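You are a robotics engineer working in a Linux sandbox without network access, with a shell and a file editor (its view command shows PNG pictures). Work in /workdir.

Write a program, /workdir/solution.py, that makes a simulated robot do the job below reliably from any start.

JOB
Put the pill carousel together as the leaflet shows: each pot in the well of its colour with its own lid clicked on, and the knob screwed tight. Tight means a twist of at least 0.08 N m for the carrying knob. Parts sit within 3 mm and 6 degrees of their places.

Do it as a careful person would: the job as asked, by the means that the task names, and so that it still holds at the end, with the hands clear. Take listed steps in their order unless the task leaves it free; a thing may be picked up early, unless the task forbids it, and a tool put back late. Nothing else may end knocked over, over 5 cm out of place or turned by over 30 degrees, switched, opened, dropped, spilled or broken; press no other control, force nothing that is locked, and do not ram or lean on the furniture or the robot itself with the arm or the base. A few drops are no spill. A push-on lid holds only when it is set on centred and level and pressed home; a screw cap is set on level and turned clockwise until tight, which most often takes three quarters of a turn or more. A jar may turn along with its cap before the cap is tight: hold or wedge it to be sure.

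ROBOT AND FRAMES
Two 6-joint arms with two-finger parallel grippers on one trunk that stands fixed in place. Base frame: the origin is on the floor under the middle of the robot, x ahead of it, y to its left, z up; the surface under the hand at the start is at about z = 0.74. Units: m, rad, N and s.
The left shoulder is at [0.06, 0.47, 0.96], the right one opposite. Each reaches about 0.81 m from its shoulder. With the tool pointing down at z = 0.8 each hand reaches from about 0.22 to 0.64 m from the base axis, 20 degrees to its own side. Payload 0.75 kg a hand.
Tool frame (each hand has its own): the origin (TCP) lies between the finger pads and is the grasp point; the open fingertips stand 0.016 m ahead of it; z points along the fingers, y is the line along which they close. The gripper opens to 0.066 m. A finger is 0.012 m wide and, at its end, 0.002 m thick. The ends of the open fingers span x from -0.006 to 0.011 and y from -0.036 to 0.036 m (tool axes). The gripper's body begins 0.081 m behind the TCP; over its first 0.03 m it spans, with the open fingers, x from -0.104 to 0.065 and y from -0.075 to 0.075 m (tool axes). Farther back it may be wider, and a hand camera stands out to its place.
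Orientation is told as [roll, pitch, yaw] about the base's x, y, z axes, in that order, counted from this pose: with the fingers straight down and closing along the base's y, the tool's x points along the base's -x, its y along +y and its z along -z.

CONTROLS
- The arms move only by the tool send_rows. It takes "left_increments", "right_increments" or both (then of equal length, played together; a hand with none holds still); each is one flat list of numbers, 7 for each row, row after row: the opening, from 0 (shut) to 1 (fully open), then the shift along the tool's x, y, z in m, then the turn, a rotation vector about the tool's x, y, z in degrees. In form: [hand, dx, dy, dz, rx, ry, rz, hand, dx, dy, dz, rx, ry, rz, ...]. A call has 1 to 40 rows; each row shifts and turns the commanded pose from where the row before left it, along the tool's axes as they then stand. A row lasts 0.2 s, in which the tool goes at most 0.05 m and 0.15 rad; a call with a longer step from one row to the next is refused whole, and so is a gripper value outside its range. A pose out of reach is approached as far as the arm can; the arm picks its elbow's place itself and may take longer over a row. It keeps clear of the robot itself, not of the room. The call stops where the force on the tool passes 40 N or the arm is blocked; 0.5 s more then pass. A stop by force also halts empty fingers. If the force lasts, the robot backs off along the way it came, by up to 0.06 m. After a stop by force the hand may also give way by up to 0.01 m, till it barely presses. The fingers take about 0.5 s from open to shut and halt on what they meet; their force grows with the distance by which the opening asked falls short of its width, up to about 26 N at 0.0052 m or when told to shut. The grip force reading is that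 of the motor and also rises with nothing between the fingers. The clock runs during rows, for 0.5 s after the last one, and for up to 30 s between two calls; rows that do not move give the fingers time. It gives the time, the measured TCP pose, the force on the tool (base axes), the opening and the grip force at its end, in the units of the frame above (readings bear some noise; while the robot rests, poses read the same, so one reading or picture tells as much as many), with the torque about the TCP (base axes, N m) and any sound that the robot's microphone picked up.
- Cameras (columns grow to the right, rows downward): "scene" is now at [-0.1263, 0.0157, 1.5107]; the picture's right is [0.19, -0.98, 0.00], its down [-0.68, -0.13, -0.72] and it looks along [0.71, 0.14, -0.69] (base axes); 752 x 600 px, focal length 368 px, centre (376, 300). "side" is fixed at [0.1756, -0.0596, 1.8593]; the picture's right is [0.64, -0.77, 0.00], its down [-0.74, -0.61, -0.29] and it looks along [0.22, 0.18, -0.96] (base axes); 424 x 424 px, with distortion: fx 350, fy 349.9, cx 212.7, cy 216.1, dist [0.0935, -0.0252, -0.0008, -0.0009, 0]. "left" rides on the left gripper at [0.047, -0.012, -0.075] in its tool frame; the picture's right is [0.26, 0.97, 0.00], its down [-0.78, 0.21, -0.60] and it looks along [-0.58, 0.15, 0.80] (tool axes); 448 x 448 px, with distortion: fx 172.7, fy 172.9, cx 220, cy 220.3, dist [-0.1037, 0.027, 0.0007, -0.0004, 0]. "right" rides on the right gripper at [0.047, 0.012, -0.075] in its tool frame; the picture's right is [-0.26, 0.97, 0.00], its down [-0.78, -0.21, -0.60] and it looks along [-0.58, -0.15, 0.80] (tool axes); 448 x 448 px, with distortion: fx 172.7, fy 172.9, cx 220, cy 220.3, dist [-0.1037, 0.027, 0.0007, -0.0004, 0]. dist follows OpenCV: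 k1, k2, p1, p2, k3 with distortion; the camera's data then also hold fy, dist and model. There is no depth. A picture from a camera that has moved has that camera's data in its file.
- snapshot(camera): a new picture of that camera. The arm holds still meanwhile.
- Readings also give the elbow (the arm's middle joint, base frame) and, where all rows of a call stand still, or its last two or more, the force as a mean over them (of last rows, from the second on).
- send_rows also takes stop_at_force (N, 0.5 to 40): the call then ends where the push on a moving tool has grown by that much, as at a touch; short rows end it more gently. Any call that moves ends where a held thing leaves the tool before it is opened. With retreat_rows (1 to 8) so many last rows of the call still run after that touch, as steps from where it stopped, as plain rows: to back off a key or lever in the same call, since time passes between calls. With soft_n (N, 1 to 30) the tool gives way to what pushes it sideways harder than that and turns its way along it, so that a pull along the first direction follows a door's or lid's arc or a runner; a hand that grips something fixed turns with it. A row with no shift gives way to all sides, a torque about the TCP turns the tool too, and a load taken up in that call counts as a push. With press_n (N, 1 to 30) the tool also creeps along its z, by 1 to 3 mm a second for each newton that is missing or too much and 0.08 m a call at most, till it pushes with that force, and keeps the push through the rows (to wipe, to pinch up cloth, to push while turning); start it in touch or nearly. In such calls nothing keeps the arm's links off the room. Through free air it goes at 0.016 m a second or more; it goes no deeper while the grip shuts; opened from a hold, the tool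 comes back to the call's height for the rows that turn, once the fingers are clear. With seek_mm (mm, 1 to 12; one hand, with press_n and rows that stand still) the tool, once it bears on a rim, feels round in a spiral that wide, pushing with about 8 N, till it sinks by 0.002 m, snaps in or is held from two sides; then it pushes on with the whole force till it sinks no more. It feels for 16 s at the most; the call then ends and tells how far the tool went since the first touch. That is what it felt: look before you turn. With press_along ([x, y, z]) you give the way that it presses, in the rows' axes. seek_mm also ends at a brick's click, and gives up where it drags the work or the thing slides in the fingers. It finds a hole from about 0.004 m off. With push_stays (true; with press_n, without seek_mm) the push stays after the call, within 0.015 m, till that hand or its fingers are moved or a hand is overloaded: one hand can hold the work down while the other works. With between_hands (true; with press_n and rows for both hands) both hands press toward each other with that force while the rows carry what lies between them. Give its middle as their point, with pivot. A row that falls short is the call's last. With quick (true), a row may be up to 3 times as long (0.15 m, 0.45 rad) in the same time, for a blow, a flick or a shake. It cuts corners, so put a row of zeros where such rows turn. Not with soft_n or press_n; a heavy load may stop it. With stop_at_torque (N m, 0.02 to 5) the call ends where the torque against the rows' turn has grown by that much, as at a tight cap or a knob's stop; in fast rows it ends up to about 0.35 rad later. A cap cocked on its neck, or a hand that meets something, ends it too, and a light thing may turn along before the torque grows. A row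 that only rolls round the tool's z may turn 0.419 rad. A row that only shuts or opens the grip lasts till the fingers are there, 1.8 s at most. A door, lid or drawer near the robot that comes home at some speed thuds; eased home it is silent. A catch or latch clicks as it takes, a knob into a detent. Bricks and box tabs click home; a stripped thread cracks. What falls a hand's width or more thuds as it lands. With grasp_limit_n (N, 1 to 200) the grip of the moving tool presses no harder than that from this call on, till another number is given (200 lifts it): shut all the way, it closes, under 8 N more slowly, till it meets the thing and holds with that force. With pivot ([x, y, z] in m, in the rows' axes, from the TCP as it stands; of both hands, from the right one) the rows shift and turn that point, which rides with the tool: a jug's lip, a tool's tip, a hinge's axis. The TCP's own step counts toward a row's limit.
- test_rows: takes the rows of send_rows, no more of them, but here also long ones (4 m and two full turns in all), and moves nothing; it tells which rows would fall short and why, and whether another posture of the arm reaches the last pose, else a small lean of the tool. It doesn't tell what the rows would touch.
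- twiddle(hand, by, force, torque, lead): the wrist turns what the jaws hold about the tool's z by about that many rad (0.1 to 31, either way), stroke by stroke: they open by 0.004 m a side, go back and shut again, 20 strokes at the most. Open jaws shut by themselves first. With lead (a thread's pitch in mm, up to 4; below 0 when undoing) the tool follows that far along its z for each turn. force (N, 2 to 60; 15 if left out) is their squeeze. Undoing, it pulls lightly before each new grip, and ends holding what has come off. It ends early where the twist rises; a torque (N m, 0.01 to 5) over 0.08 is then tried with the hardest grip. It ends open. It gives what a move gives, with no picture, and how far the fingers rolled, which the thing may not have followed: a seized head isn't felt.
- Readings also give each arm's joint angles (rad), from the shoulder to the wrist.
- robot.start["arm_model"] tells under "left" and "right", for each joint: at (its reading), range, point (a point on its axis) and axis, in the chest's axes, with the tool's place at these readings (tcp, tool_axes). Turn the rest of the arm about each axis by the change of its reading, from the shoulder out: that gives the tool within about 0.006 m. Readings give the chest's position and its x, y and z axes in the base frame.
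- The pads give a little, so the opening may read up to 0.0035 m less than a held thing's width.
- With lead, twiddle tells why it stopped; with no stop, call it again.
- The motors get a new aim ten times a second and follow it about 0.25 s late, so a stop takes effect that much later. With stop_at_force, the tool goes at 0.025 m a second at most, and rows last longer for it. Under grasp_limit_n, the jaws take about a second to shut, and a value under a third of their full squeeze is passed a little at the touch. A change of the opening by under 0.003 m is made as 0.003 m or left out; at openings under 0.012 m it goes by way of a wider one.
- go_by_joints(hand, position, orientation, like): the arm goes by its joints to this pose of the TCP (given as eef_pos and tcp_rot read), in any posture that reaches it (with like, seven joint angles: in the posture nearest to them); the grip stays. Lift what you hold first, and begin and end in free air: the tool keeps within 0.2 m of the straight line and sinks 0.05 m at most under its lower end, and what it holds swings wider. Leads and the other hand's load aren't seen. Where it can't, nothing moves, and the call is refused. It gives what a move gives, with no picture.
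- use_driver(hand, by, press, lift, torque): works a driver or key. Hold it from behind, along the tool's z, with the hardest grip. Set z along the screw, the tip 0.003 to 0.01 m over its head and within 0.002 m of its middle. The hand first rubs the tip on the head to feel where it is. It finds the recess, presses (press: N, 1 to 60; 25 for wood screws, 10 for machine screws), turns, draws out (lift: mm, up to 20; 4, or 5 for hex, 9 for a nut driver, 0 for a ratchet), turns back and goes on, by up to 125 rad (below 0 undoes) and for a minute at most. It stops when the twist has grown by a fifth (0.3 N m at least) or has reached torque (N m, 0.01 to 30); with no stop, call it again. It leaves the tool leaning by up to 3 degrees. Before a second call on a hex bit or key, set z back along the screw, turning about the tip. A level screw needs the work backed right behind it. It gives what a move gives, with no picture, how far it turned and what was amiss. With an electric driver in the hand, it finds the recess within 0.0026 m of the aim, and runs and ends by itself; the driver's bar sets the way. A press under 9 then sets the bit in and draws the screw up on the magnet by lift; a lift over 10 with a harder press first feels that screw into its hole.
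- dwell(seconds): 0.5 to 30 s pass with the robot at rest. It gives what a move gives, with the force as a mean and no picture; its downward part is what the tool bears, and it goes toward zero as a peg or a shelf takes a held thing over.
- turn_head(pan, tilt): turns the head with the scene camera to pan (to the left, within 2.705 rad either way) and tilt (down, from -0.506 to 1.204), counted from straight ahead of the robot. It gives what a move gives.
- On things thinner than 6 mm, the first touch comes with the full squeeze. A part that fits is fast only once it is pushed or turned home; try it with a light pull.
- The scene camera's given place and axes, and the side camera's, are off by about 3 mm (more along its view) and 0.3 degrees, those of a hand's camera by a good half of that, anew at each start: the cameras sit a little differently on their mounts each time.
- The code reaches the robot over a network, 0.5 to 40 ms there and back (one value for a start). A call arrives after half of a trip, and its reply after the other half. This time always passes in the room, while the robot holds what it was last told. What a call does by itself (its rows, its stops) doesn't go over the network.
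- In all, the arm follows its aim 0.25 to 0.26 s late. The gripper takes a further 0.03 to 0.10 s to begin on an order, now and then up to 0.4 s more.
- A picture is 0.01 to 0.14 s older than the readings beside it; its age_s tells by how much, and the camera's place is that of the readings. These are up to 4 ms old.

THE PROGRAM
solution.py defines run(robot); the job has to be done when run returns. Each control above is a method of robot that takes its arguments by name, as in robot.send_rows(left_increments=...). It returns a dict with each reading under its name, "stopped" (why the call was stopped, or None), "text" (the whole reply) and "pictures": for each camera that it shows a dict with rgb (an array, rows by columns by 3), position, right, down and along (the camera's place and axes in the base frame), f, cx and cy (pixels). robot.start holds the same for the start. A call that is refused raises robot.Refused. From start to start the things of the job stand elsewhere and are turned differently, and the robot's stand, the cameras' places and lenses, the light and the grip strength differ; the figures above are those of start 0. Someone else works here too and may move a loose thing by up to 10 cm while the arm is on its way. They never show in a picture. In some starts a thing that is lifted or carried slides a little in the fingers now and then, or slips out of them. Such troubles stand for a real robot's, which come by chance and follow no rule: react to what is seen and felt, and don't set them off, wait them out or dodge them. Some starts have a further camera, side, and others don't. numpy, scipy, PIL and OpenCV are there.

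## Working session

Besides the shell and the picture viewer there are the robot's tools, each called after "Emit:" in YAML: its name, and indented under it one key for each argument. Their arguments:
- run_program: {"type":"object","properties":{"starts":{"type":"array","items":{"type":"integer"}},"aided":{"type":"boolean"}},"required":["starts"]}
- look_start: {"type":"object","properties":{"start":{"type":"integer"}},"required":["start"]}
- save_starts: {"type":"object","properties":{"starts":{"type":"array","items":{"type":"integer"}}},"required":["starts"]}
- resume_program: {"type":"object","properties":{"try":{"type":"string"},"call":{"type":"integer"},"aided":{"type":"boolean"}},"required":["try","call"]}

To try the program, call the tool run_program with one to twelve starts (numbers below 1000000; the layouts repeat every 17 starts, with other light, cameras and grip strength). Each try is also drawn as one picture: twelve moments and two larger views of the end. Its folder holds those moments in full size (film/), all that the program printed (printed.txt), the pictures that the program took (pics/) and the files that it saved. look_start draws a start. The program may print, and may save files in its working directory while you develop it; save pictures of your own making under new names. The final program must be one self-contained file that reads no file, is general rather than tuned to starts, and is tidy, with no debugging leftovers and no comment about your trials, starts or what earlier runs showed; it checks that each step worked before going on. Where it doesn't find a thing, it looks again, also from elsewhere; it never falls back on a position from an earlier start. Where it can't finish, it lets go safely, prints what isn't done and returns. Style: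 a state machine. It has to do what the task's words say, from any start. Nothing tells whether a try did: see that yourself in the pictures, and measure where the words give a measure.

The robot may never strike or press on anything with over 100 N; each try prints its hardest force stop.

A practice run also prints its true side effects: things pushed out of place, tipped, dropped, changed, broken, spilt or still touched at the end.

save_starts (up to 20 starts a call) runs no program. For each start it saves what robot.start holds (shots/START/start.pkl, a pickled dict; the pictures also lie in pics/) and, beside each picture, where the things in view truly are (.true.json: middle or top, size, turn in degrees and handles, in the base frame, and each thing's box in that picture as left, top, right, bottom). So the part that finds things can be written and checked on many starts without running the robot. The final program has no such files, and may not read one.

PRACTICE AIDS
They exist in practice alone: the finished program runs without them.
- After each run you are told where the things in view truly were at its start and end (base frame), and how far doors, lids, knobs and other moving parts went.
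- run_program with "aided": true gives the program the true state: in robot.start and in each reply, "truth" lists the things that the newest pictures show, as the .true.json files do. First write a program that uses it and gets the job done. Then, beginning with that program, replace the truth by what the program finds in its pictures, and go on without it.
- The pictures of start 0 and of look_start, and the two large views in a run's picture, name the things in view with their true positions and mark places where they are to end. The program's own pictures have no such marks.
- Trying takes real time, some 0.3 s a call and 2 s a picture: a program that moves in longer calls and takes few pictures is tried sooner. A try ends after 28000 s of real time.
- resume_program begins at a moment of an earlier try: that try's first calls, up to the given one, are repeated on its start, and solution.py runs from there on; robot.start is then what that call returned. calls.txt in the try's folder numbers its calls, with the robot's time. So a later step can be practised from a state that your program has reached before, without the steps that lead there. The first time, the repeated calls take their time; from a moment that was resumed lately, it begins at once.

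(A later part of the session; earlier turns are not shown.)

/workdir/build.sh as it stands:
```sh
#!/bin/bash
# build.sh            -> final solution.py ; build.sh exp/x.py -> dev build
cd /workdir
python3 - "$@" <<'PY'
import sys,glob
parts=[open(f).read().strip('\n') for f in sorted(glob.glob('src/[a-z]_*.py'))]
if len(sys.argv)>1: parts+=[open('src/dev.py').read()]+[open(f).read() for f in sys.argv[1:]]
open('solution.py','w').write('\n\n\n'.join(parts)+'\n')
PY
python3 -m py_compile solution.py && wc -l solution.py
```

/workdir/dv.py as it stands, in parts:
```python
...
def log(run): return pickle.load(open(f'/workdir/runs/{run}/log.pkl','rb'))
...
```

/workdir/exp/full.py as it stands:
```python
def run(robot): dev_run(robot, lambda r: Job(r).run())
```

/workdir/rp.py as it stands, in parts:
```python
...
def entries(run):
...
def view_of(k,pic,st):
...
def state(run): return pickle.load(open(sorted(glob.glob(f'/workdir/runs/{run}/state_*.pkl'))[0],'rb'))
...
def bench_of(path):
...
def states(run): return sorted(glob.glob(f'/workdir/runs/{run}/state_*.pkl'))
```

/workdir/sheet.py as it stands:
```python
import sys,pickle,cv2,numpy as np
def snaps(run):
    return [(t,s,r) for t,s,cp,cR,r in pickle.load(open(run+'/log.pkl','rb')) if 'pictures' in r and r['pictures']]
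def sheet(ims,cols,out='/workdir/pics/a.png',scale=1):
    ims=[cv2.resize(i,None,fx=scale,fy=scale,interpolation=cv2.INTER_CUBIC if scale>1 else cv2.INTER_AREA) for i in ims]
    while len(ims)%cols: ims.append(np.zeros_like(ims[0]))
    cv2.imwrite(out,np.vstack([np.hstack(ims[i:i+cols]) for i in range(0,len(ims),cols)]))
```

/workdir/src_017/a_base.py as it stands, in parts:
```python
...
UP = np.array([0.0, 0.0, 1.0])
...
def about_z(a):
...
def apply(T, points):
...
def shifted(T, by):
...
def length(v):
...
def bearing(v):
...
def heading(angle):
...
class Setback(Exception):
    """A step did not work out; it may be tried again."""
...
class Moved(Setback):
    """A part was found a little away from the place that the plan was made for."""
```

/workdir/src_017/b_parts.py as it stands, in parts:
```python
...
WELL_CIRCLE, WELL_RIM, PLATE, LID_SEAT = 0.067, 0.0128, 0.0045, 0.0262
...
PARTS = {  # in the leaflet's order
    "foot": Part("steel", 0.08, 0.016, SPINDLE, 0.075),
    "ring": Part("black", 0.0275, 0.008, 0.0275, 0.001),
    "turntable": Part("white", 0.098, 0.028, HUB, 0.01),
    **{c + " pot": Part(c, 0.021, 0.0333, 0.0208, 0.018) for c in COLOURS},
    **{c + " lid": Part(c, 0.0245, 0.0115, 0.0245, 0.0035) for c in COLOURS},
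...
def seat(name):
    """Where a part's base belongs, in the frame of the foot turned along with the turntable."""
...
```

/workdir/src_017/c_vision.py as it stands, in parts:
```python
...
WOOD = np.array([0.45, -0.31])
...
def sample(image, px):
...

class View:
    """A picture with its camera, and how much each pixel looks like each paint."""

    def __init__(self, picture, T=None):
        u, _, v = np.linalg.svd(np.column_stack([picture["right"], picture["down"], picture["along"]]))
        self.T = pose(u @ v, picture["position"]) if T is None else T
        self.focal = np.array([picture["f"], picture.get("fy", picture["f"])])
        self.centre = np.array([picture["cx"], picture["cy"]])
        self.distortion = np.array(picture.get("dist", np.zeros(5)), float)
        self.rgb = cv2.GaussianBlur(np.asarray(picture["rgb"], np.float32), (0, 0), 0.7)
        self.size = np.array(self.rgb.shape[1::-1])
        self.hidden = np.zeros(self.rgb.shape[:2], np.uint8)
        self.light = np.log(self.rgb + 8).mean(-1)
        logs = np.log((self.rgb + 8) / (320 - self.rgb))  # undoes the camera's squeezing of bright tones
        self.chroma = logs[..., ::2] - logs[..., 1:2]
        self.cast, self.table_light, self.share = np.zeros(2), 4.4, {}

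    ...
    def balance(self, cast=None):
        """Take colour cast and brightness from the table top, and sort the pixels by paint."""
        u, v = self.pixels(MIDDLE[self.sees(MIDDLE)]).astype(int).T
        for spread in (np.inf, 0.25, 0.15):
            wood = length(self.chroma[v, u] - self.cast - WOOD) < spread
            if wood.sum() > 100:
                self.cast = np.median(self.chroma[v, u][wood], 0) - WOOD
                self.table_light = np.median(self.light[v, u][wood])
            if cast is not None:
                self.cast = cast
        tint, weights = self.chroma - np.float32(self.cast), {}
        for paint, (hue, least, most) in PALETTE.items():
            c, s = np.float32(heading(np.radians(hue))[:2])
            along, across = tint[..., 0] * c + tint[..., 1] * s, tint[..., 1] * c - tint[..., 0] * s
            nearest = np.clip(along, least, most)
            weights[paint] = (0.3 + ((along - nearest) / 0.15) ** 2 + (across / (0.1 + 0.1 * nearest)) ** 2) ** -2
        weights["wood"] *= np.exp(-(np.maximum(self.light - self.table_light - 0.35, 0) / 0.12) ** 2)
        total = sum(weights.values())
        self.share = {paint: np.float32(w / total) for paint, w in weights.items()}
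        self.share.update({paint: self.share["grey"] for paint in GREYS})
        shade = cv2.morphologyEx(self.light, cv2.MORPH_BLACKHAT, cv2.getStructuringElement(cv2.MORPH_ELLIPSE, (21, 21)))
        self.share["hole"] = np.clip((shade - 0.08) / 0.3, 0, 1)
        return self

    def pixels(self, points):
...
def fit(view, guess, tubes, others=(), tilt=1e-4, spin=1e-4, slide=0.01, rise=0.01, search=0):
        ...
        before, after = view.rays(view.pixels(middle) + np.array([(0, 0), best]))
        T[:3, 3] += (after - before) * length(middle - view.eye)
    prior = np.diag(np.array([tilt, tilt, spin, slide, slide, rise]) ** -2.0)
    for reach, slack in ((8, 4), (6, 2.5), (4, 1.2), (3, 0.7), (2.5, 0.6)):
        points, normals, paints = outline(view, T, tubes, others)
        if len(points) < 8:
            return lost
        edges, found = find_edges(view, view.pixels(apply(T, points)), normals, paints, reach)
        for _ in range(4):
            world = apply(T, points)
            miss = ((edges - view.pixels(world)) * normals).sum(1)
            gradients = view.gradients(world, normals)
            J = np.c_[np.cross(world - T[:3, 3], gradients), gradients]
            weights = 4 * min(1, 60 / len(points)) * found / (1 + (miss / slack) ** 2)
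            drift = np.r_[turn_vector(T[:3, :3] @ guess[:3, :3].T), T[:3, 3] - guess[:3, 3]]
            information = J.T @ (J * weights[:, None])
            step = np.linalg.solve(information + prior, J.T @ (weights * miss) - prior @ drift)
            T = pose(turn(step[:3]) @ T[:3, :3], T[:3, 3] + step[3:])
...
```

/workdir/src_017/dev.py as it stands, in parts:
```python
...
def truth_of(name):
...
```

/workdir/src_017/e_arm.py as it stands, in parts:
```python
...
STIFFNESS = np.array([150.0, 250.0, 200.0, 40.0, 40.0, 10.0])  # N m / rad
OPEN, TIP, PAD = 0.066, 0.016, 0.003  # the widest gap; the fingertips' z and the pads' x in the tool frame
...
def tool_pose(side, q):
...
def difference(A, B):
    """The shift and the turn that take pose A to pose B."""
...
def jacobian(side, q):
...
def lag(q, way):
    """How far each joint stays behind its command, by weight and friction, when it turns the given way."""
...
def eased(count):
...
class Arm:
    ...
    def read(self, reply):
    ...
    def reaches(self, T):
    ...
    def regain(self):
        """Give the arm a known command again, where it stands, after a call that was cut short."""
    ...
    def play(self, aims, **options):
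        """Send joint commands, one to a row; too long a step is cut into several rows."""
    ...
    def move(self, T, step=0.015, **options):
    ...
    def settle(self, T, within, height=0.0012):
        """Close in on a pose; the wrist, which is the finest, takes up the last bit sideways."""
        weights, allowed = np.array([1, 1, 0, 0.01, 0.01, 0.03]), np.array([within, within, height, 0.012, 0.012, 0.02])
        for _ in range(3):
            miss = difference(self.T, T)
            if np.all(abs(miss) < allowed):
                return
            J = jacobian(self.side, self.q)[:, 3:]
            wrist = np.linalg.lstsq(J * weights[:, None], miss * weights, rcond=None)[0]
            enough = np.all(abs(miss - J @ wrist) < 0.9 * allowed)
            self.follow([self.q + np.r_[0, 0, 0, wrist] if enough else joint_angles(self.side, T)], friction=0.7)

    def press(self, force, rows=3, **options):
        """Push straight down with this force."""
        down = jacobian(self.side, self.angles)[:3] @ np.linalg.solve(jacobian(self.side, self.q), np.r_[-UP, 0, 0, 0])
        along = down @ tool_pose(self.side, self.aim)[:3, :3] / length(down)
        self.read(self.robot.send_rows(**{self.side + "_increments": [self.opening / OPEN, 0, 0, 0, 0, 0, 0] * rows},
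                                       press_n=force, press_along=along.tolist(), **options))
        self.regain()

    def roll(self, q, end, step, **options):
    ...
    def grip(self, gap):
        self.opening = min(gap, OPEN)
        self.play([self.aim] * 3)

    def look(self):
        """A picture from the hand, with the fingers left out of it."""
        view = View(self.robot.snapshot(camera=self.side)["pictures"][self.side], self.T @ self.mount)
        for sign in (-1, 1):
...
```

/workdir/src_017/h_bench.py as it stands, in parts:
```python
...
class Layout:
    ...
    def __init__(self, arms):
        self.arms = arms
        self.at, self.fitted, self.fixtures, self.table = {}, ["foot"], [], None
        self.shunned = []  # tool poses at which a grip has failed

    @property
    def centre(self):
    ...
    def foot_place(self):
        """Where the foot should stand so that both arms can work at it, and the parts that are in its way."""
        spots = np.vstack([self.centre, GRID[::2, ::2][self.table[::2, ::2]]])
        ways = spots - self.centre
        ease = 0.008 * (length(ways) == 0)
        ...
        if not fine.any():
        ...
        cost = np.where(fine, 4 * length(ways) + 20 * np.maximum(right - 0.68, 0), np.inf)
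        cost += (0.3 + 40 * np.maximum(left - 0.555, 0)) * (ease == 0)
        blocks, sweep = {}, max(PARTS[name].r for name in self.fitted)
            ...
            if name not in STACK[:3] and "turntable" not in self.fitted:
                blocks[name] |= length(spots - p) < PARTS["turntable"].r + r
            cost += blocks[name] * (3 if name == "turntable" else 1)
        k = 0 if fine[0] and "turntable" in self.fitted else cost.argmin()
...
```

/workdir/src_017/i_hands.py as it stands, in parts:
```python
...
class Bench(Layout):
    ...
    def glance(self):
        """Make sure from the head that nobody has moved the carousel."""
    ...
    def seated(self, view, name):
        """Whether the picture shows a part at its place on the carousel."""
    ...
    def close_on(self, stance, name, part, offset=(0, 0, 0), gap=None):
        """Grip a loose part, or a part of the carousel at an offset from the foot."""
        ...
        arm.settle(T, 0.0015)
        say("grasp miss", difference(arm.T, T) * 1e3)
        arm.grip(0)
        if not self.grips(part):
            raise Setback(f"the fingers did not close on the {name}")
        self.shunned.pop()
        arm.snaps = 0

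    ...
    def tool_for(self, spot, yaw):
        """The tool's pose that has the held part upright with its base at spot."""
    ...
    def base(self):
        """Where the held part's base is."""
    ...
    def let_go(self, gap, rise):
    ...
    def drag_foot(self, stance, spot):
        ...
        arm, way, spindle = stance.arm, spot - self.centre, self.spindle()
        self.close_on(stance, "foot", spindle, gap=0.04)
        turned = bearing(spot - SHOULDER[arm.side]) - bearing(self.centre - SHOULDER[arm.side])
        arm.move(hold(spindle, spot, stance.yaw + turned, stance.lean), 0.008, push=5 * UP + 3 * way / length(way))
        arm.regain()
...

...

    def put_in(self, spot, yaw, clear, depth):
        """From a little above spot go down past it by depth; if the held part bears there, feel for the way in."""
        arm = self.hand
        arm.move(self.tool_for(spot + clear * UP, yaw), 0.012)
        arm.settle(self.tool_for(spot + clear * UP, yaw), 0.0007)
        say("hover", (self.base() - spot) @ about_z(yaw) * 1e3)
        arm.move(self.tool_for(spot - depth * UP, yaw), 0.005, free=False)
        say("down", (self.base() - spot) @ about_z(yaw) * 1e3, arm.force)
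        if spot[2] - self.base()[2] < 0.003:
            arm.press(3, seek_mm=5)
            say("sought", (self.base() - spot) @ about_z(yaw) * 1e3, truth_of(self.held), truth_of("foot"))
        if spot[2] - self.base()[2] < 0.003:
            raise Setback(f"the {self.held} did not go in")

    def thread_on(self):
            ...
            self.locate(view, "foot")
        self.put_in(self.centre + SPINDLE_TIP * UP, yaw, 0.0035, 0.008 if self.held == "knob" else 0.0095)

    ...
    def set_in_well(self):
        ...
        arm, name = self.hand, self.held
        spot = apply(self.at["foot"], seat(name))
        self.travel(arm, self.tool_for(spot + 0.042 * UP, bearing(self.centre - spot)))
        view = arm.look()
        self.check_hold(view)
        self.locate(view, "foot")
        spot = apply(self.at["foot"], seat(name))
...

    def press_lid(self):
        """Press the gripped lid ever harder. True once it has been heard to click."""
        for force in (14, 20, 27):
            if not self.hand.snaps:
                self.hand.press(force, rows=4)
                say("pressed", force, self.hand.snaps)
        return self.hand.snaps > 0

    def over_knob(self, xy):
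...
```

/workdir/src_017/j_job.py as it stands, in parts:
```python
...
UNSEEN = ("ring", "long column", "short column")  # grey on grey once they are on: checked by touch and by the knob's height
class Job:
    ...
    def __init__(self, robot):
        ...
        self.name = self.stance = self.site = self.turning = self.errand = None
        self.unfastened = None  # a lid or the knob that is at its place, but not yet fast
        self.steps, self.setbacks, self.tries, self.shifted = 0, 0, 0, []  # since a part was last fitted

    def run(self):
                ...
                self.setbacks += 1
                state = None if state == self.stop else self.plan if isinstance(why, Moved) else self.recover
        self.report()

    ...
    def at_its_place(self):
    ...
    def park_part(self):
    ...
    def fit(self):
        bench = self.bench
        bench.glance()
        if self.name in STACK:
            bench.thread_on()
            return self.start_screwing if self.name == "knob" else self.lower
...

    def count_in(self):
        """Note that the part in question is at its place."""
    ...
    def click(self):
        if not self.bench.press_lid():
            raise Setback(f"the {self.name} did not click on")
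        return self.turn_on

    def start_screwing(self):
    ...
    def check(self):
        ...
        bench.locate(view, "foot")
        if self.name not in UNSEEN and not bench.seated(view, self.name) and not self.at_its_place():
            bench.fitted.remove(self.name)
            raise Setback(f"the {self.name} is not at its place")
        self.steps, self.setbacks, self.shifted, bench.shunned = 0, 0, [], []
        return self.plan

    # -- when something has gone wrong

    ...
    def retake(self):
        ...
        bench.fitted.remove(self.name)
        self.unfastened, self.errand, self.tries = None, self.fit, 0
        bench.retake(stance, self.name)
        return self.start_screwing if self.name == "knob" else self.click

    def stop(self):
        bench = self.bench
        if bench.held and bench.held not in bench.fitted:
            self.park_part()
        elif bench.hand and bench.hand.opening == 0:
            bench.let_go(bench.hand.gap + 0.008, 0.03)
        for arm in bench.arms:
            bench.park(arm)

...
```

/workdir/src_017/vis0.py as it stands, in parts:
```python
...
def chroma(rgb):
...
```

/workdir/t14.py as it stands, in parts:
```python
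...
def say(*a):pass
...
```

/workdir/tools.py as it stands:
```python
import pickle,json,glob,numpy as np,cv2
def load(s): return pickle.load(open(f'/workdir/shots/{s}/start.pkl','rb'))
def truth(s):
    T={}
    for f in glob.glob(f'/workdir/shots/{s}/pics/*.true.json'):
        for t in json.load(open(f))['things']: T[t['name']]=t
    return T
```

```bash
cd /workdir; python3 t32.py 017_start5 604 645; cat runs/01[57]_*/dev.txt | grep "\] seated" | awk '{n=$3; if($4!="q")n=n" "$4; for(i=1;i<=NF;i++) if($i=="q") print n, $(i+1)}' | sort -k1,2 -k3n | awk '{k=$1" "($2~/^[01]/?"":$2); v=$NF; a[k]=a[k]" "v} END{for(k in a) print k":" a[k]}' | sort | cut -c1-120; sed -n 338,346p runs/017_start5/dev.txt
```

```text
blue lid: 0.90 0.90 0.91 0.93 0.93 0.93 0.95 0.95 0.97 0.97 0.97 0.97 0.97 0.98 0.98 0.98 0.98 1.00 1.00 1.00
blue pot: 0.88 0.89 0.91 0.92 0.92 0.92 0.92 0.93 0.93 0.95 0.95 0.97 0.97 0.97 0.97 0.97 0.97 0.97 1.00 1.00 1.00 1.00
dish : 0.92 0.93 0.93 0.93 0.95 0.95 0.95 0.95 0.97 0.97 0.97 0.97 0.97 0.98 1.00 1.00 1.00 1.00 1.00 1.00
green lid: 0.91 0.91 0.91 0.93 0.95 0.96 0.96 0.96 0.96 0.96 0.96 0.96 0.96 0.96 0.96 0.97 0.97 0.98 0.98 0.98 0.98 1.00
green pot: 0.76 0.76 0.81 0.81 0.83 0.83 0.85 0.85 0.86 0.87 0.89 0.89 0.91 0.94 0.94 0.94 0.94 0.95 0.97 0.97 1.00 1.00
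knob : 0.71 0.84 0.87 0.87 0.88 0.89 0.90 0.90 0.90 0.90 0.91 0.91 0.93 0.93 0.94 0.94 0.95 0.97 0.97
long column: 0.00 0.00 0.00 0.00 0.00 0.00 0.00 0.00 0.00
orange lid: 0.84 0.87 0.88 0.90 0.91 0.91 0.91 0.93 0.93 0.94 0.95 0.95 0.95 0.95 0.96 0.96 0.97 0.98 0.98 0.98 0.98 1.0
orange pot: 0.78 0.79 0.81 0.82 0.83 0.84 0.84 0.85 0.85 0.88 0.89 0.91 0.92 0.93 0.93 0.97 1.00 1.00 1.00 1.00 1.00 1.0
pink lid: 0.42 0.48 0.54 0.76 0.81 0.85 0.88 0.88 0.89 0.90 0.91 0.91 0.91 0.92 0.93 0.93 0.93 0.95 0.96 1.00 1.00 1.00 
pink pot: 0.70 0.72 0.74 0.75 0.77 0.81 0.82 0.83 0.83 0.84 0.84 0.85 0.86 0.87 0.88 0.90 0.90 0.91 0.95 0.95 0.95 0.95
purple lid: 0.86 0.91 0.92 0.93 0.93 0.95 0.95 0.95 0.96 0.96 0.98 0.98 0.98 0.98 1.00 1.00 1.00 1.00 1.00 1.00
purple pot: 0.62 0.80 0.80 0.82 0.84 0.85 0.86 0.89 0.89 0.89 0.90 0.90 0.90 0.90 0.90 0.91 0.93 0.93 0.94 0.94 0.95 0.9
red lid: 0.90 0.91 0.93 0.95 0.95 0.95 0.96 0.96 0.96 0.96 0.97 0.97 0.98 0.98 0.98 0.98 1.00 1.00 1.00 1.00
red pot: 0.85 0.86 0.86 0.92 0.92 0.93 0.94 0.95 0.95 0.96 0.96 0.97 0.97 0.97 0.97 0.97 0.97 0.98 0.98 1.00 1.00 1.00
ring : 0.00 0.00 0.00 0.00 0.00 0.00 0.00 0.00 0.00 0.00 0.00
short column: 0.00 0.00 0.00 0.00 0.00 0.00 0.00 0.00 0.00
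turntable : 0.82 0.84 0.84 0.85 0.85 0.85 0.86 0.87 0.89 0.89 0.89 0.90 0.90 0.90 0.90 0.91 0.92 0.92 0.92 0.93 0.93 0.9
yellow lid: 0.91 0.93 0.94 0.95 0.96 0.97 0.97 0.97 0.97 0.98 0.98 0.98 0.98 0.98 0.98 0.98 0.98 1.00 1.00 1.00 1.00 1.0
yellow pot: 0.70 0.83 0.84 0.87 0.92 0.93 0.95 0.95 0.95 0.95 0.95 0.96 0.97 0.97 0.97 0.97 0.97 0.98 0.98 1.00 1.00 1.0
[626.9] === survey pink lid
[634.1] carousel from the head 0.81 [ 0.18  0.28  0.    0.   -0.   -0.69]
[634.1]   new place foot [ 0.18  0.28  0.    0.   -0.   -0.69]
[637.4] === search pink lid
[637.4] missing ['pink lid']
[645.0] locate foot q 0.78 [ 0.21 -0.42  0.04 -1.15 -1.11  2.25] z 0.7384
[645.0] seated pink lid q 0.54 [-2.4  -3.79  6.06 11.55  7.29  0.  ]  T[0.413, 0.129, 0.778]/0/-112.0
[645.0] === plan pink lid
[645.0] STATE 393 pink lid
```

View /tmp/a.png

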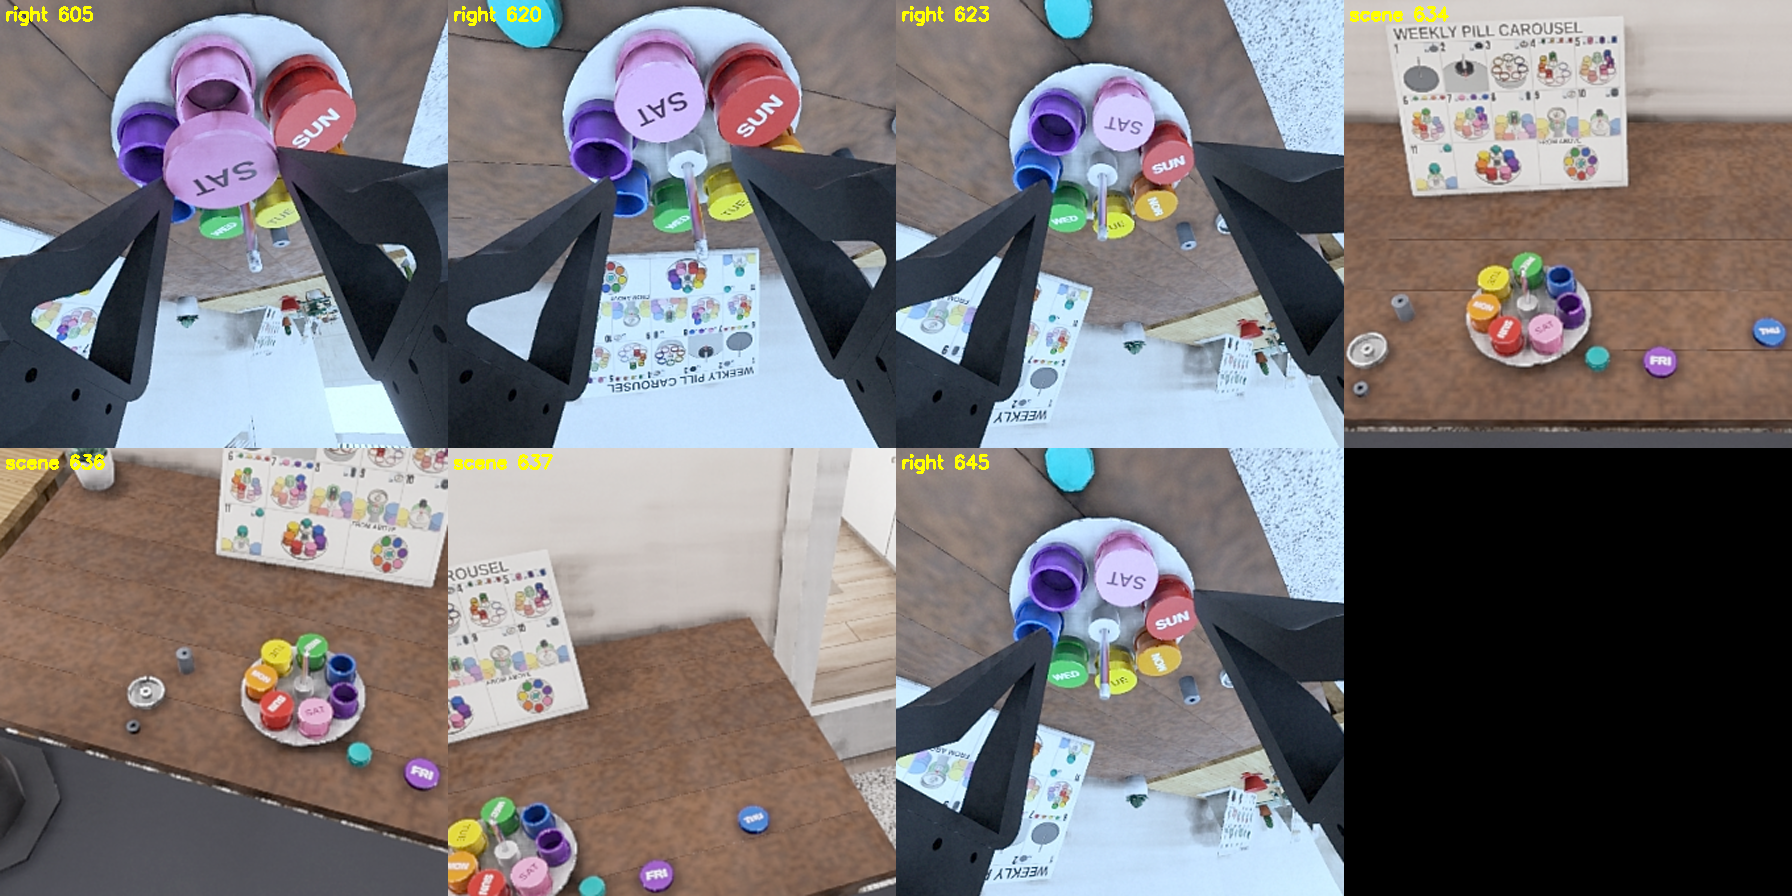

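```bash
cd /workdir; cat > t34.py <<'E'
exec(open('/workdir/rp.py').read())
import os
np.set_printoptions(precision=2)
for run in sorted(os.listdir('runs')):
    if not run.startswith(('015','017')): continue
    st=state(run);n=0
    for t,k,pic in entries(run):
        if t=='locate' and k['name']=='foot' and 'pink lid' in k['fitted'] and k['fitted'][-1]=='pink lid':
            v=view_of(k,pic,st)
            def tint(p):
                px=v.pixels(apply(k['T'],p))[None]
                c=np.median(sample(v.chroma,px)[0],0)-v.cast
                return '%4.0f/%.2f'%(np.degrees(np.arctan2(c[1],c[0])),length(c)),np.median(sample(v.rgb,px)[0],0).round()
            ring=heading(np.linspace(0,6.28,30))
            a=tint(seat('pink lid')+.0115*UP+.02*ring); b=tint(seat('turntable')+PLATE*UP+.094*heading(bearing(seat('pink lid'))+np.linspace(.3,.6,8)))
            print(run,k['side'],'cast',v.cast,'lid',*a,'plate',*b)
            break
E
python3 t34.py
```

```text
015_start0 left cast [ 0.03 -0.06] lid   26/1.14 [232. 152. 187.] plate   -1/0.08 [225. 217. 213.]
015_start1 right cast [ 0.01 -0.06] lid   35/0.59 [202. 161. 184.] plate  103/0.03 [187. 186. 183.]
015_start10 left cast [0.08 0.02] lid   25/0.78 [218. 156. 184.] plate  -18/0.11 [217. 204. 203.]
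015_start12 right cast [ 0.12 -0.09] lid   25/0.87 [228. 158. 181.] plate  -12/0.11 [208. 190. 181.]
015_start2 right cast [0.03 0.01] lid   33/0.72 [204. 153. 186.] plate   45/0.03 [185. 181. 184.]
015_start3 right cast [-0.05  0.06] lid   31/0.89 [218. 164. 205.] plate   40/0.06 [199. 199. 207.]
015_start4 right cast [ 0.01 -0.07] lid   39/0.56 [250. 223. 241.] plate  105/0.12 [236. 238. 240.]
015_start7 right cast [-0.02  0.06] lid   29/0.99 [196. 129. 173.] plate   32/0.03 [189. 188. 194.]
015_start8 right cast [ 0.05 -0.08] lid   33/0.85 [215. 156. 187.] plate   62/0.04 [194. 189. 185.]
017_start11 right cast [ 0.06 -0.05] lid   27/0.90 [222. 155. 184.] plate   -8/0.09 [207. 196. 191.]
017_start13 right cast [ 0.08 -0.04] lid   31/0.86 [225. 163. 194.] plate   22/0.05 [214. 205. 203.]
017_start14 left cast [ 0.08 -0.03] lid   27/1.12 [226. 141. 180.] plate   -5/0.10 [219. 207. 203.]
017_start15 left cast [-0.03  0.03] lid   28/0.89 [219. 161. 197.] plate  -12/0.06 [213. 210. 211.]
017_start16 right cast [-0.06  0.08] lid   27/0.74 [191. 142. 176.] plate  -23/0.07 [183. 182. 187.]
017_start17 left cast [0.   0.06] lid   35/0.55 [202. 167. 197.] plate  114/0.06 [200. 202. 211.]
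017_start20 right cast [ 0.11 -0.01] lid   27/0.95 [220. 146. 181.] plate  -12/0.08 [199. 185. 183.]
017_start21 right cast [-0.01 -0.07] lid   31/0.66 [182. 136. 159.] plate   42/0.04 [175. 173. 169.]
017_start27 left cast [0.04 0.09] lid   24/0.83 [231. 172. 206.] plate  -18/0.10 [221. 211. 216.]
017_start5 right cast [-0.3   0.29] lid   59/1.07 [191. 170. 254.] plate  127/0.37 [178. 218. 255.]
017_start9 right cast [-0.05  0.04] lid   27/0.99 [214. 149. 188.] plate  -15/0.08 [196. 195. 196.]
```

```bash
cd /workdir; nproc; cat > t35.py <<'E'
exec(open('/workdir/rp.py').read())
import os
from multiprocessing import Pool
np.set_printoptions(precision=2)
def tints(rgb):
    logs=np.log((rgb+8)/(320-np.minimum(rgb,275)));return logs[...,::2]-logs[...,1:2]
def job(run):
    cv2.setNumThreads(1)
    st=state(run);out=[]
    for t,k,pic in entries(run):
        if t=='locate' and k['name']=='foot' and k['fitted'][-1] in('pink lid','purple lid','pink pot','yellow lid'):
            v=view_of(k,pic,st);row=[]
            ring=heading(np.linspace(0,6.28,30));name=k['fitted'][-1]
            for share in (0,.5,1):
                g=np.exp(-share*np.array([v.cast[0],0,v.cast[1]])/1.38)
                px=v.pixels(apply(k['T'],seat('turntable')+PLATE*UP+.094*heading(bearing(seat(name))+np.linspace(.3,.6,8))))[None]
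                row+=list(np.median(tints(sample(v.rgb,px)[0]*g),0)-(1-share)*v.cast)
            out.append(np.r_[v.cast,row,k['side']=='left'])
    out=np.array(out)
    return [(run,s,np.median(out[out[:,-1]==s],0)[:-1]) for s in(0,1) if len(out) and (out[:,-1]==s).any()]
with Pool(4) as p: R=sum(p.map(job,[r for r in sorted(os.listdir('runs')) if r.startswith(('015','017'))]),[])
A=np.array([r[2] for r in R]);
for r in R: print(*r)
k=length(A[:,:2])<.3
print(A[k].std(0),A[k].mean(0))
E
python3 t35.py
```

```text
2
015_start0 0 [ 0.01 -0.06  0.01  0.02  0.01  0.05  0.    0.08]
015_start0 1 [ 0.03 -0.06  0.14 -0.96  0.12 -0.95  0.11 -0.94]
015_start1 0 [ 0.01 -0.06 -0.01  0.03 -0.02  0.05 -0.02  0.08]
015_start10 0 [ 0.06  0.01  0.07 -0.06  0.04 -0.06  0.01 -0.06]
015_start10 1 [ 0.08  0.02  0.1  -0.03  0.05 -0.04  0.01 -0.05]
015_start12 0 [ 0.12 -0.09  0.1  -0.02  0.05  0.01 -0.    0.04]
015_start2 0 [ 0.03  0.01  0.02  0.03  0.01  0.02 -0.    0.02]
015_start3 0 [-0.05  0.06  0.04  0.03  0.06  0.    0.09 -0.03]
015_start4 0 [ 0.01 -0.07 -0.04  0.11 -0.04  0.16 -0.04  0.22]
015_start6 0 [-0.08  0.11  0.01 -0.01  0.06 -0.08  0.11 -0.15]
015_start6 1 [-0.06  0.09  0.05 -0.15  0.04 -0.13  0.03 -0.12]
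015_start7 0 [-0.02  0.06  0.03  0.03  0.04  0.    0.04 -0.02]
015_start7 1 [-0.07  0.06 -0.02 -0.02  0.02 -0.06  0.06 -0.09]
015_start8 0 [ 0.05 -0.08  0.02  0.04 -0.    0.07 -0.02  0.11]
017_start11 0 [ 0.06 -0.05  0.08 -0.01  0.05  0.01  0.03  0.03]
017_start13 0 [ 0.08 -0.04  0.04  0.02 -0.02  0.04 -0.06  0.06]
017_start13 1 [-0.02  0.01  0.13 -1.69  0.14 -1.69  0.15 -1.69]
017_start14 0 [ 0.03 -0.05  0.03 -0.01  0.01  0.01  0.    0.03]
017_start14 1 [ 0.08 -0.03  0.04 -0.03  0.05 -0.04  0.05 -0.05]
017_start15 0 [-0.04  0.07  0.05 -0.01  0.07 -0.03  0.08 -0.05]
017_start15 1 [-0.03  0.03  0.06 -0.01  0.07 -0.03  0.09 -0.04]
017_start16 0 [-0.06  0.08  0.06 -0.02  0.09 -0.06  0.11 -0.09]
017_start17 0 [ 0.07  0.02 -0.08  0.07 -0.16  0.05 -0.23  0.03]
017_start17 1 [ 0.    0.06  0.02 -0.37  0.02 -0.39  0.02 -0.4 ]
017_start20 0 [ 0.11 -0.01  0.07 -0.02  0.02 -0.02 -0.02 -0.01]
017_start21 0 [-0.01 -0.07  0.03  0.02  0.03  0.05  0.04  0.07]
017_start27 0 [ 0.06  0.08  0.08 -0.06  0.03 -0.1  -0.01 -0.16]
017_start27 1 [ 0.04  0.09  0.1  -0.03  0.07 -0.08  0.05 -0.13]
017_start5 0 [-0.3   0.29 -0.23  0.29 -0.11  0.    0.07 -0.18]
017_start5 1 [ 0.07  0.01  0.04 -0.07 -0.03 -0.07 -0.1  -0.08]
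017_start6 0 [-0.07  0.11  0.01 -0.03  0.06 -0.1   0.1  -0.16]
017_start6 1 [-0.06  0.09  0.21 -0.13  0.21 -0.12  0.21 -0.12]
017_start9 0 [-0.05  0.04  0.07 -0.02  0.1  -0.04  0.12 -0.05]
017_start9 1 [-0.1   0.06  0.05 -0.07  0.08 -0.1   0.12 -0.11]
[0.06 0.06 0.05 0.33 0.06 0.33 0.08 0.34] [ 0.01  0.02  0.05 -0.1   0.04 -0.11  0.03 -0.12]
```

```bash
cd /workdir; python3 - <<'E'
import re
def sub(f,a,b,n=1):
    s=open(f).read(); assert s.count(a)>=1,(f,a); open(f,'w').write(s.replace(a,b) if n==0 else s.replace(a,b,n))
# colour cast
sub('src/c_vision.py','''class View:
''','''def tints(rgb, cast=np.zeros(2)):
    """Colours as the palette has them: without the camera's cast and its squeezing of bright tones."""
    rgb = rgb * np.float32(np.exp(-0.36 * np.insert(cast, 1, 0)))
    logs = np.log((rgb + 8) / (320 - rgb.clip(0, 280)))
    return logs[..., ::2] - logs[..., 1:2] - np.float32(cast / 2)


class View:
''')
sub('src/c_vision.py','''        logs = np.log((self.rgb + 8) / (320 - self.rgb))  # undoes the camera's squeezing of bright tones
        self.chroma = logs[..., ::2] - logs[..., 1:2]
''','')
sub('src/c_vision.py','''        for spread in (np.inf, 0.25, 0.15):
            wood = length(self.chroma[v, u] - self.cast - WOOD) < spread
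            if wood.sum() > 100:
                self.cast = np.median(self.chroma[v, u][wood], 0) - WOOD
''','''        casts = tints(self.rgb[v, u]) - WOOD
        for spread in (np.inf, 0.25, 0.15):
            wood = length(casts - self.cast) < spread
            if wood.sum() > 100:
                self.cast = np.median(casts[wood], 0)
''')
sub('src/c_vision.py','tint, weights = self.chroma - np.float32(self.cast), {}','tint, weights = tints(self.rgb, self.cast), {}')
# arm
sub('src/e_arm.py','''        for _ in range(3):
            miss = difference(self.T, T)''','''        for _ in range(4):
            miss = difference(self.T, T)''')
sub('src/e_arm.py','''    def press(self, force, rows=3, **options):
        """Push straight down with this force."""
        down = jacobian(self.side, self.angles)[:3] @ np.linalg.solve(jacobian(self.side, self.q), np.r_[-UP, 0, 0, 0])
        along = down @ tool_pose(self.side, self.aim)[:3, :3] / length(down)
        self.read(self.robot.send_rows(**{self.side + "_increments": [self.opening / OPEN, 0, 0, 0, 0, 0, 0] * rows},
                                       press_n=force, press_along=along.tolist(), **options))
        self.regain()
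''','''    def press(self, force):
        """Bear straight down with this force. Each joint is given the torque that takes, so the hand does not wander."""
        torque = jacobian(self.side, self.q)[:3].T @ -UP * force
        self.way = np.sign(torque) * (abs(torque) > 0.02 * force)
        start, goal = self.aim, self.angles + lag(self.q, self.way) + torque / STIFFNESS
        self.play([start + share * (goal - start) for share in eased(4)] + [goal])

    def seek(self):
        """Feel round for the way in, pressing lightly."""
        down = jacobian(self.side, self.angles)[:3] @ np.linalg.solve(jacobian(self.side, self.q), np.r_[-UP, 0, 0, 0])
        along = down @ tool_pose(self.side, self.aim)[:3, :3] / length(down)
        self.read(self.robot.send_rows(**{self.side + "_increments": [self.opening / OPEN, 0, 0, 0, 0, 0, 0] * 3},
                                       press_n=3, press_along=along.tolist(), seek_mm=5))
        self.regain()
''')
sub('src/e_arm.py','''        self.opening = min(gap, OPEN)
        self.play([self.aim] * 3)
''','''        self.opening = min(gap, OPEN)
        try:
            self.play([self.aim] * 3)
        except Stopped:  # the hand was under strain, and is at ease now
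            self.play([self.aim] * 3)
''')
# hands
sub('src/i_hands.py','''        say("grasp miss", difference(arm.T, T) * 1e3)
        arm.grip(0)
''','''        say("grasp miss", difference(arm.T, T) * 1e3)
        if length(arm.T[:3, 3] - T[:3, 3]) > 0.006:
            raise Setback(f"something keeps the hand from the {name}")
        arm.grip(0)
''')
sub('src/i_hands.py','push=5 * UP + 3 * way / length(way))','push=5 * UP + 1.5 * way / length(way))')
sub('src/i_hands.py','''        self.close_on(stance, "foot", spindle, gap=0.04)
''','''        self.close_on(stance, "foot", spindle, gap=0.04)
        self.drags += 1
''')
sub('src/i_hands.py','''    def put_in(self, spot, yaw, clear, depth):
        """From a little above spot go down past it by depth; if the held part bears there, feel for the way in."""
        arm = self.hand
        arm.move(self.tool_for(spot + clear * UP, yaw), 0.012)
        arm.settle(self.tool_for(spot + clear * UP, yaw), 0.0007)
        say("hover", (self.base() - spot) @ about_z(yaw) * 1e3)
        arm.move(self.tool_for(spot - depth * UP, yaw), 0.005, free=False)
        say("down", (self.base() - spot) @ about_z(yaw) * 1e3, arm.force)
        if spot[2] - self.base()[2] < 0.003:
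            arm.press(3, seek_mm=5)
            say("sought", (self.base() - spot) @ about_z(yaw) * 1e3, truth_of(self.held), truth_of("foot"))
        if spot[2] - self.base()[2] < 0.003:
            raise Setback(f"the {self.held} did not go in")
''','''    def put_in(self, spot, yaw, depth, enough):
        """From a little above spot go down past it by depth; if the held part does not sink enough, feel for the way in."""
        arm, T = self.hand, self.tool_for(spot - 0.0009 * heading(yaw), yaw)  # a sinking hand strays forward a little
        above = shifted(T, 0.004 * UP)
        arm.move(above, 0.012)
        arm.settle(above, 0.0007, height=0.0018)
        say("hover", (self.base() - spot) @ about_z(yaw) * 1e3)
        if length(arm.T[:3, 3] - above[:3, 3]) > 0.006:
            raise Setback(f"the {self.held} did not get to its place")
        arm.move(shifted(T, -depth * UP), 0.005, free=False)
        say("down", (self.base() - spot) @ about_z(yaw) * 1e3, arm.force)
        if spot[2] - self.base()[2] < enough:
            arm.seek()
            say("sought", (self.base() - spot) @ about_z(yaw) * 1e3, truth_of(self.held), truth_of("foot"))
        if spot[2] - self.base()[2] < enough:
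            raise Setback(f"the {self.held} did not go in")
''')
sub('src/i_hands.py','''yaw, 0.0035, 0.008 if self.held == "knob" else 0.0095)''','''yaw, *((0.008, 0.0012) if self.held == "knob" else (0.0095, 0.003)))''')
sub('src/i_hands.py','''        spot = apply(self.at["foot"], seat(name))
        self.put_in(spot + 0.008 * UP, bearing(self.centre - spot), 0.0035, 0.009)
''','''        spot = apply(self.at["foot"], seat(name))
        if not arm.reaches(self.tool_for(spot + 0.012 * UP, bearing(self.centre - spot))):
            raise Moved(f"the place for the {name} has turned away")
        self.put_in(spot + 0.008 * UP, bearing(self.centre - spot), 0.009, 0.004)
''')
sub('src/i_hands.py','''        for force in (14, 20, 27):
            if not self.hand.snaps:
                self.hand.press(force, rows=4)
                say("pressed", force, self.hand.snaps)
        return self.hand.snaps > 0
''','''        for force in (11, 14, 18):
            if not self.hand.snaps:
                say("pressing", self.base() * 1e3)
                self.hand.press(force)
                say("pressed", force, self.hand.snaps, self.base() * 1e3, self.hand.force, self.hand.gap)
        self.hand.regain()
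        return self.hand.snaps > 0
''')
sub('src/h_bench.py','''        self.shunned = []  # tool poses at which a grip has failed
''','''        self.shunned = []  # tool poses at which a grip has failed
        self.drags = 0
''')
sub('src/h_bench.py','cost += (0.3 + 40 *','cost += (0.3 + 0.5 * self.drags + 40 *')
sub('src/h_bench.py','length(spots - p) < PARTS["turntable"].r + r\n','length(spots - p) + ease / 2 < PARTS["turntable"].r + r\n')
E
grep -n "chroma" src/*.py t*.py | head; cat t14.py | head -50; cat t_survey.py | head -40
```

```text
src/vis0.py:12:def chroma(rgb):
src/vis0.py:22:        s.ab,s.light=chroma(s.soft);s.ab-=np.float32(white)
t19.py:13:            cs.append(np.median(v.chroma[w,u],0)-WOOD)
t34.py:12:                c=np.median(sample(v.chroma,px)[0],0)-v.cast
t4.py:7:    rgb=v.rgb*np.exp(-np.float32([v.cast[0],0,v.cast[1]]));C=chroma(rgb,320)
exec(open('/workdir/dv.py').read())
def say(*a):pass
def dump_state(*a):pass
SKIP=[]
class A:
    def __init__(s,side): s.side=side; s.offsets=np.zeros(6)
    reaches=Arm.reaches
    def __repr__(s): return s.side[0].upper()
LAY=pickle.load(open('layouts.pkl','rb'))
def sim(s,disturb=None):
    F,fx,bare=LAY[s]
    t0=time.time();b=Layout([A('left'),A('right')]);b.at=dict(F);b.fixtures=[Tube(*t) for t in fx]
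    b.table=cv2.fillConvexPoly(np.zeros(bare.shape,np.uint8),cv2.convexHull(cv2.findNonZero(np.uint8(bare))),1)>0
    j=Job.__new__(Job);j.bench=b;j.name=None;j.tidied_for=np.zeros(3);j.unfastened=None;j.shifted=[];b.held=None;out=f'{s}: ';steps=0;worst=0
    try:
      while j.to_do():
        steps+=1
        if steps>18: out+='LOOP';break
        if disturb: out+=disturb(b,j) or ''
        if j.to_do()[0] not in b.at: out+='?';b.fitted.append(j.to_do()[0]);continue
        t1=time.time();st=j.plan();worst=max(worst,time.time()-t1)
        if st==j.drag_foot:
            d=b.to_drag(j.site)
            if not d: raise Setback('no drag')
            out+=f'drag{length(j.site-b.centre):.2f} ';b.at['foot']=pose(b.at['foot'][:3,:3],j.site)
        elif st==j.dial:
            w=b.to_dial(j.turning);b.at['foot']=swung(b.at['foot'],b.centre,w[3]);out+='d '
        elif j.errand==j.park_part:
            was=b.at.pop(j.name);f=b.to_park(j.stance.arm,j.name,j.stance.lean,j.site);b.at[j.name]=pose(was[:3,:3],f[0]);j.shifted.append(j.name);out+=f'[{j.name} {j.stance.arm}{j.stance.lean*10:.0f}] '
        else:
            d=j.stance;out+=f'{d.arm}{d.lean*10:.0f}'+(f'(c{d.cost:.0f}) ' if d.cost>3 else ' ');was=b.at.pop(j.name);b.fitted.append(j.name);steps=0;j.shifted=[]
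            if j.name=='turntable': b.at['foot']=pose(was[:3,:3],b.centre)
            if j.name not in STACK:
                fo=j.to_do()[0];st=fo not in STACK and fo in b.at and b.direct(fo);a=st and b.wanted_turn(st.arm,fo,st.lean)
                if a and b.to_swing(d.arm,PARTS[j.name],seat(j.name),d.lean,a): b.at['foot']=swung(b.at['foot'],b.centre,a)
    except Setback as e: out+='FAIL '+str(e)
    print(out,'%.0fs/%.0f'%(time.time()-t0,worst),flush=True)
if __name__=='__main__':
    for s in (map(int,sys.argv[1:]) if sys.argv[1:] else LAY): sim(s)
import sys,time
for f in ('a_base','b_parts','c_vision','d_survey'): exec(open(f'src/{f}.py').read())
from tools import *
from sheet import sheet
np.set_printoptions(suppress=True,linewidth=200,precision=1)
NM={'carousel foot':'foot','glide ring':'ring','carousel turntable':'turntable','dose dish':'dish'}
def nm(n): return NM.get(n,n.replace(' pill pot',' pot').replace(' pot lid',' lid'))
def show(v,F,bare=None):
    im=np.ascontiguousarray(v.rgb[...,::-1].astype(np.uint8))
    for n,T in F.items():
        px=silhouette(v,T[None,:3,3],PARTS[n].r+.004,PARTS[n].height)[0]
        cv2.polylines(im,[np.int32(px.round())],True,(255,255,0) if 'lid' in n else (255,255,255),1)
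    return im
if __name__=='__main__':
  out=[]
  for s in list(range(17))+[17,18,22,39,1000,123456]:
    t=time.time();v=View(load(s)['pictures']['scene']).balance();table,bare=table_top(v)
    F=find_parts(v,list(PARTS),table);T={nm(k):x for k,x in truth(s).items()}
    vis={nm(x['name']) for x in json.load(open(f'shots/{s}/pics/000_scene.true.json'))['things'] if 'box' in x}
    E={n:(F[n][:2,3]-T[n]['centre'][:2])*1e3 for n in F if n in T};m=np.median(list(E.values()),0)
    bad={n:e.round() for n,e in E.items() if length(e-m)>6}
    ang=wrapped(bearing(F['turntable'][:2,0])-np.radians(T['turntable']['yaw']-90)+3*WELL_STEP) if 'turntable' in F else 9
    print(s,'%.1fs'%(time.time()-t),'bias',m,'rms %.1f'%np.sqrt(np.mean([length(e-m)**2 for n,e in E.items() if n not in bad])),'ang %.1f'%np.degrees(ang),'missing',[n+('*' if n in vis else '') for n in PARTS if n not in F],'bad',bad)
    out.append(show(v,F))
  pickle.dump(out,open('/tmp/out.pkl','wb'))
```

```bash
cd /workdir; python3 - <<'E'
def sub(f,a,b,n=1):
    s=open(f).read(); assert s.count(a)>=1,(f,a); open(f,'w').write(s.replace(a,b) if n==0 else s.replace(a,b,n))
f='src/j_job.py'
sub(f,'''        self.unfastened = None  # a lid or the knob that is at its place, but not yet fast
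''','''        self.unfastened = None  # a lid or the knob that is at its place, but not yet fast
        self.retaken = False
''')
sub(f,'''                state = None if state == self.stop else self.plan if isinstance(why, Moved) else self.recover
''','''                state = None if self.setbacks > 12 else self.plan if isinstance(why, Moved) else self.recover
''')
sub(f,'''        bench.glance()
''','''        bench.glance()
        self.retaken = False
''')
sub(f,'''        if not self.bench.press_lid():
            raise Setback(f"the {self.name} did not click on")
        return self.turn_on
''','''        """A lid that does not click is first left to settle on its pot, and next time set on anew."""
        if self.bench.press_lid():
            return self.turn_on
        if self.retaken:
            raise Setback(f"the {self.name} did not click on")
        self.count_in()
        return self.release
''')
sub(f,'''        if self.name not in UNSEEN and not bench.seated(view, self.name) and not self.at_its_place():
            bench.fitted.remove(self.name)
            raise Setback(f"the {self.name} is not at its place")
        self.steps, self.setbacks, self.shifted, bench.shunned = 0, 0, [], []
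''','''        if self.name not in UNSEEN and not bench.seated(view, self.name) and not self.at_its_place():
            bench.fitted.remove(self.name)
            self.unfastened = None
            raise Setback(f"the {self.name} is not at its place")
        if not self.unfastened:
            self.steps, self.setbacks, self.shifted, bench.shunned = 0, 0, [], []
''')
sub(f,'''        self.unfastened, self.errand, self.tries = None, self.fit, 0
''','''        self.unfastened, self.errand, self.tries, self.retaken = None, self.fit, 0, True
''')
sub(f,'''        if bench.held and bench.held not in bench.fitted:
            self.park_part()
        elif bench.hand and bench.hand.opening == 0:
            bench.let_go(bench.hand.gap + 0.008, 0.03)
''','''        if bench.held and bench.held not in bench.fitted and self.setbacks < 11:
            self.park_part()
        elif bench.hand and bench.hand.opening == 0:
            bench.let_go(bench.hand.gap + 0.008, 0.03)
''')
E
sed -n 14,34p src/j_job.py; python3 t_survey.py 2>&1 | cut -c1-170
```

```text
        self.retaken = False
        self.steps, self.setbacks, self.tries, self.shifted = 0, 0, 0, []  # since a part was last fitted

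    def run(self):
        state = self.start
        while state:
            self.steps += 1
            if self.steps > 70 or self.setbacks > 8:
                state = self.stop
            try:
                say("===", state.__name__, self.name)
                state = state()
            except self.troubles as why:
                print("Setback:", why)
                say("!! Setback", why)
                self.setbacks += 1
                state = None if self.setbacks > 12 else self.plan if isinstance(why, Moved) else self.recover
        self.report()

    def to_do(self):
        return [name for name in PARTS if name not in self.bench.fitted]
0 1.0s bias [-0.1  7.6] rms 2.7 ang 0.5 missing ['orange pot'] bad {'short column': array([ 5., 16.])}
1 1.0s bias [ 0.5 -0.5] rms 2.1 ang -0.1 missing [] bad {'short column': array([7., 9.])}
2 1.0s bias [ 1.4 -1.4] rms 1.8 ang 0.1 missing ['yellow pot*'] bad {'short column': array([11.,  5.]), 'long column': array([86., 75.])}
3 1.0s bias [ 1.4 -1.7] rms 2.5 ang -0.5 missing [] bad {'short column': array([4., 4.])}
4 1.2s bias [0.6 2.4] rms 2.1 ang 0.4 missing ['long column*'] bad {}
5 1.0s bias [15.1 -3.5] rms 4.3 ang 0.0 missing [] bad {'turntable': array([14.,  3.]), 'dish': array([13.,  4.]), 'blue pot': array([ 19., -10.]), 'short column': array(
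6 1.0s bias [1.8 5.3] rms 1.8 ang 0.6 missing [] bad {}
7 1.0s bias [ 7.8 -1.4] rms 3.5 ang 0.6 missing [] bad {'dish': array([14.,  3.]), 'short column': array([9., 7.])}
8 1.0s bias [9.4 1.2] rms 3.4 ang 0.1 missing [] bad {'short column': array([12.,  8.])}
9 0.9s bias [2.1 4.4] rms 1.7 ang 0.4 missing ['pink lid'] bad {'short column': array([ 8., 10.])}
10 1.0s bias [-0.5 -1.7] rms 3.5 ang 0.2 missing [] bad {'turntable': array([-2.,  4.]), 'dish': array([-1.,  7.]), 'short column': array([4., 3.])}
11 1.0s bias [1.4 0. ] rms 3.2 ang 0.0 missing [] bad {'dish': array([2., 6.]), 'long column': array([-3.,  7.]), 'short column': array([-1.,  8.])}
12 0.9s bias [ 9.3 -2.8] rms 1.8 ang -0.4 missing [] bad {'dish': array([14.,  2.]), 'short column': array([13.,  2.])}
13 1.0s bias [-4.2  1.6] rms 1.8 ang -0.6 missing ['blue pot*'] bad {}
14 0.9s bias [9.4 3.2] rms 2.7 ang 0.2 missing ['purple pot*'] bad {'foot': array([16.,  6.]), 'short column': array([13., 13.])}
15 0.9s bias [5.9 4.1] rms 2.2 ang 0.8 missing [] bad {}
16 1.0s bias [ 8.3 -1.3] rms 3.7 ang -0.2 missing [] bad {'dish': array([8., 6.]), 'orange pot': array([14., -4.]), 'short column': array([13.,  4.])}
17 1.0s bias [7.9 4.3] rms 3.5 ang 0.6 missing ['orange pot'] bad {'turntable': array([ 9., 12.]), 'yellow pot': array([11., -2.]), 'short column': array([ 6., 10.])}
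18 0.9s bias [ 3.8 -2.3] rms 1.7 ang -0.3 missing [] bad {'short column': array([9., 5.])}
22 1.0s bias [9.9 2.4] rms 2.8 ang -0.1 missing ['red pot', 'blue pot*'] bad {'short column': array([14.,  9.])}
39 1.0s bias [6.8 4.4] rms 2.8 ang -0.1 missing ['red pot*'] bad {'dish': array([11., 11.]), 'short column': array([12., 13.])}
1000 0.9s bias [-3.3  3.3] rms 1.1 ang -0.0 missing ['purple pot*'] bad {'foot': array([4., 5.])}
123456 0.9s bias [1.2 1.6] rms 2.5 ang -0.2 missing [] bad {'short column': array([10., 10.])}
```

```bash
cd /workdir; cat > t36.py <<'E'
exec(open('/workdir/rp.py').read())
def say(*a): print(*a)
def truth_of(n): return ''
for run in ('017_start5','015_start4','017_start17'):
  st=state(run)
  for t,k,pic in entries(run):
    if t=='locate' and k['name']=='foot' and k['fitted'][-1] in('pink lid',):
        v=view_of(k,pic,st); b=bench_of(states(run)[0]); b.fitted=k['fitted']; b.at['foot']=k['T']; b.seated(v,'pink lid')
E
python3 t36.py; ./build.sh exp/full.py
```

```text
seated pink lid q 0.89 [ -2.9   0.1   1.9 -22.8 -27.2   0. ]  
seated pink lid q 0.94 [-0.4  0.1 -0.   7.5  1.2 -0. ]  
seated pink lid q 0.88 [-0.6  1.4 -1.3  5.1 -7.3 -0. ]  
seated pink lid q 0.78 [ -2.2   0.1   1.6 -16.1 -29.3  -0. ]  
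seated pink lid q 0.83 [ 0.2  0.7  0.2  3.8 -7.8 -0. ]  
seated pink lid q 0.93 [-1.2  0.2  0.9 -9.2  1.8 -0. ]  
seated pink lid q 0.96 [ -0.2  -1.2   1.5  -8.4 -16.6  -0. ]  
1801 solution.py
```

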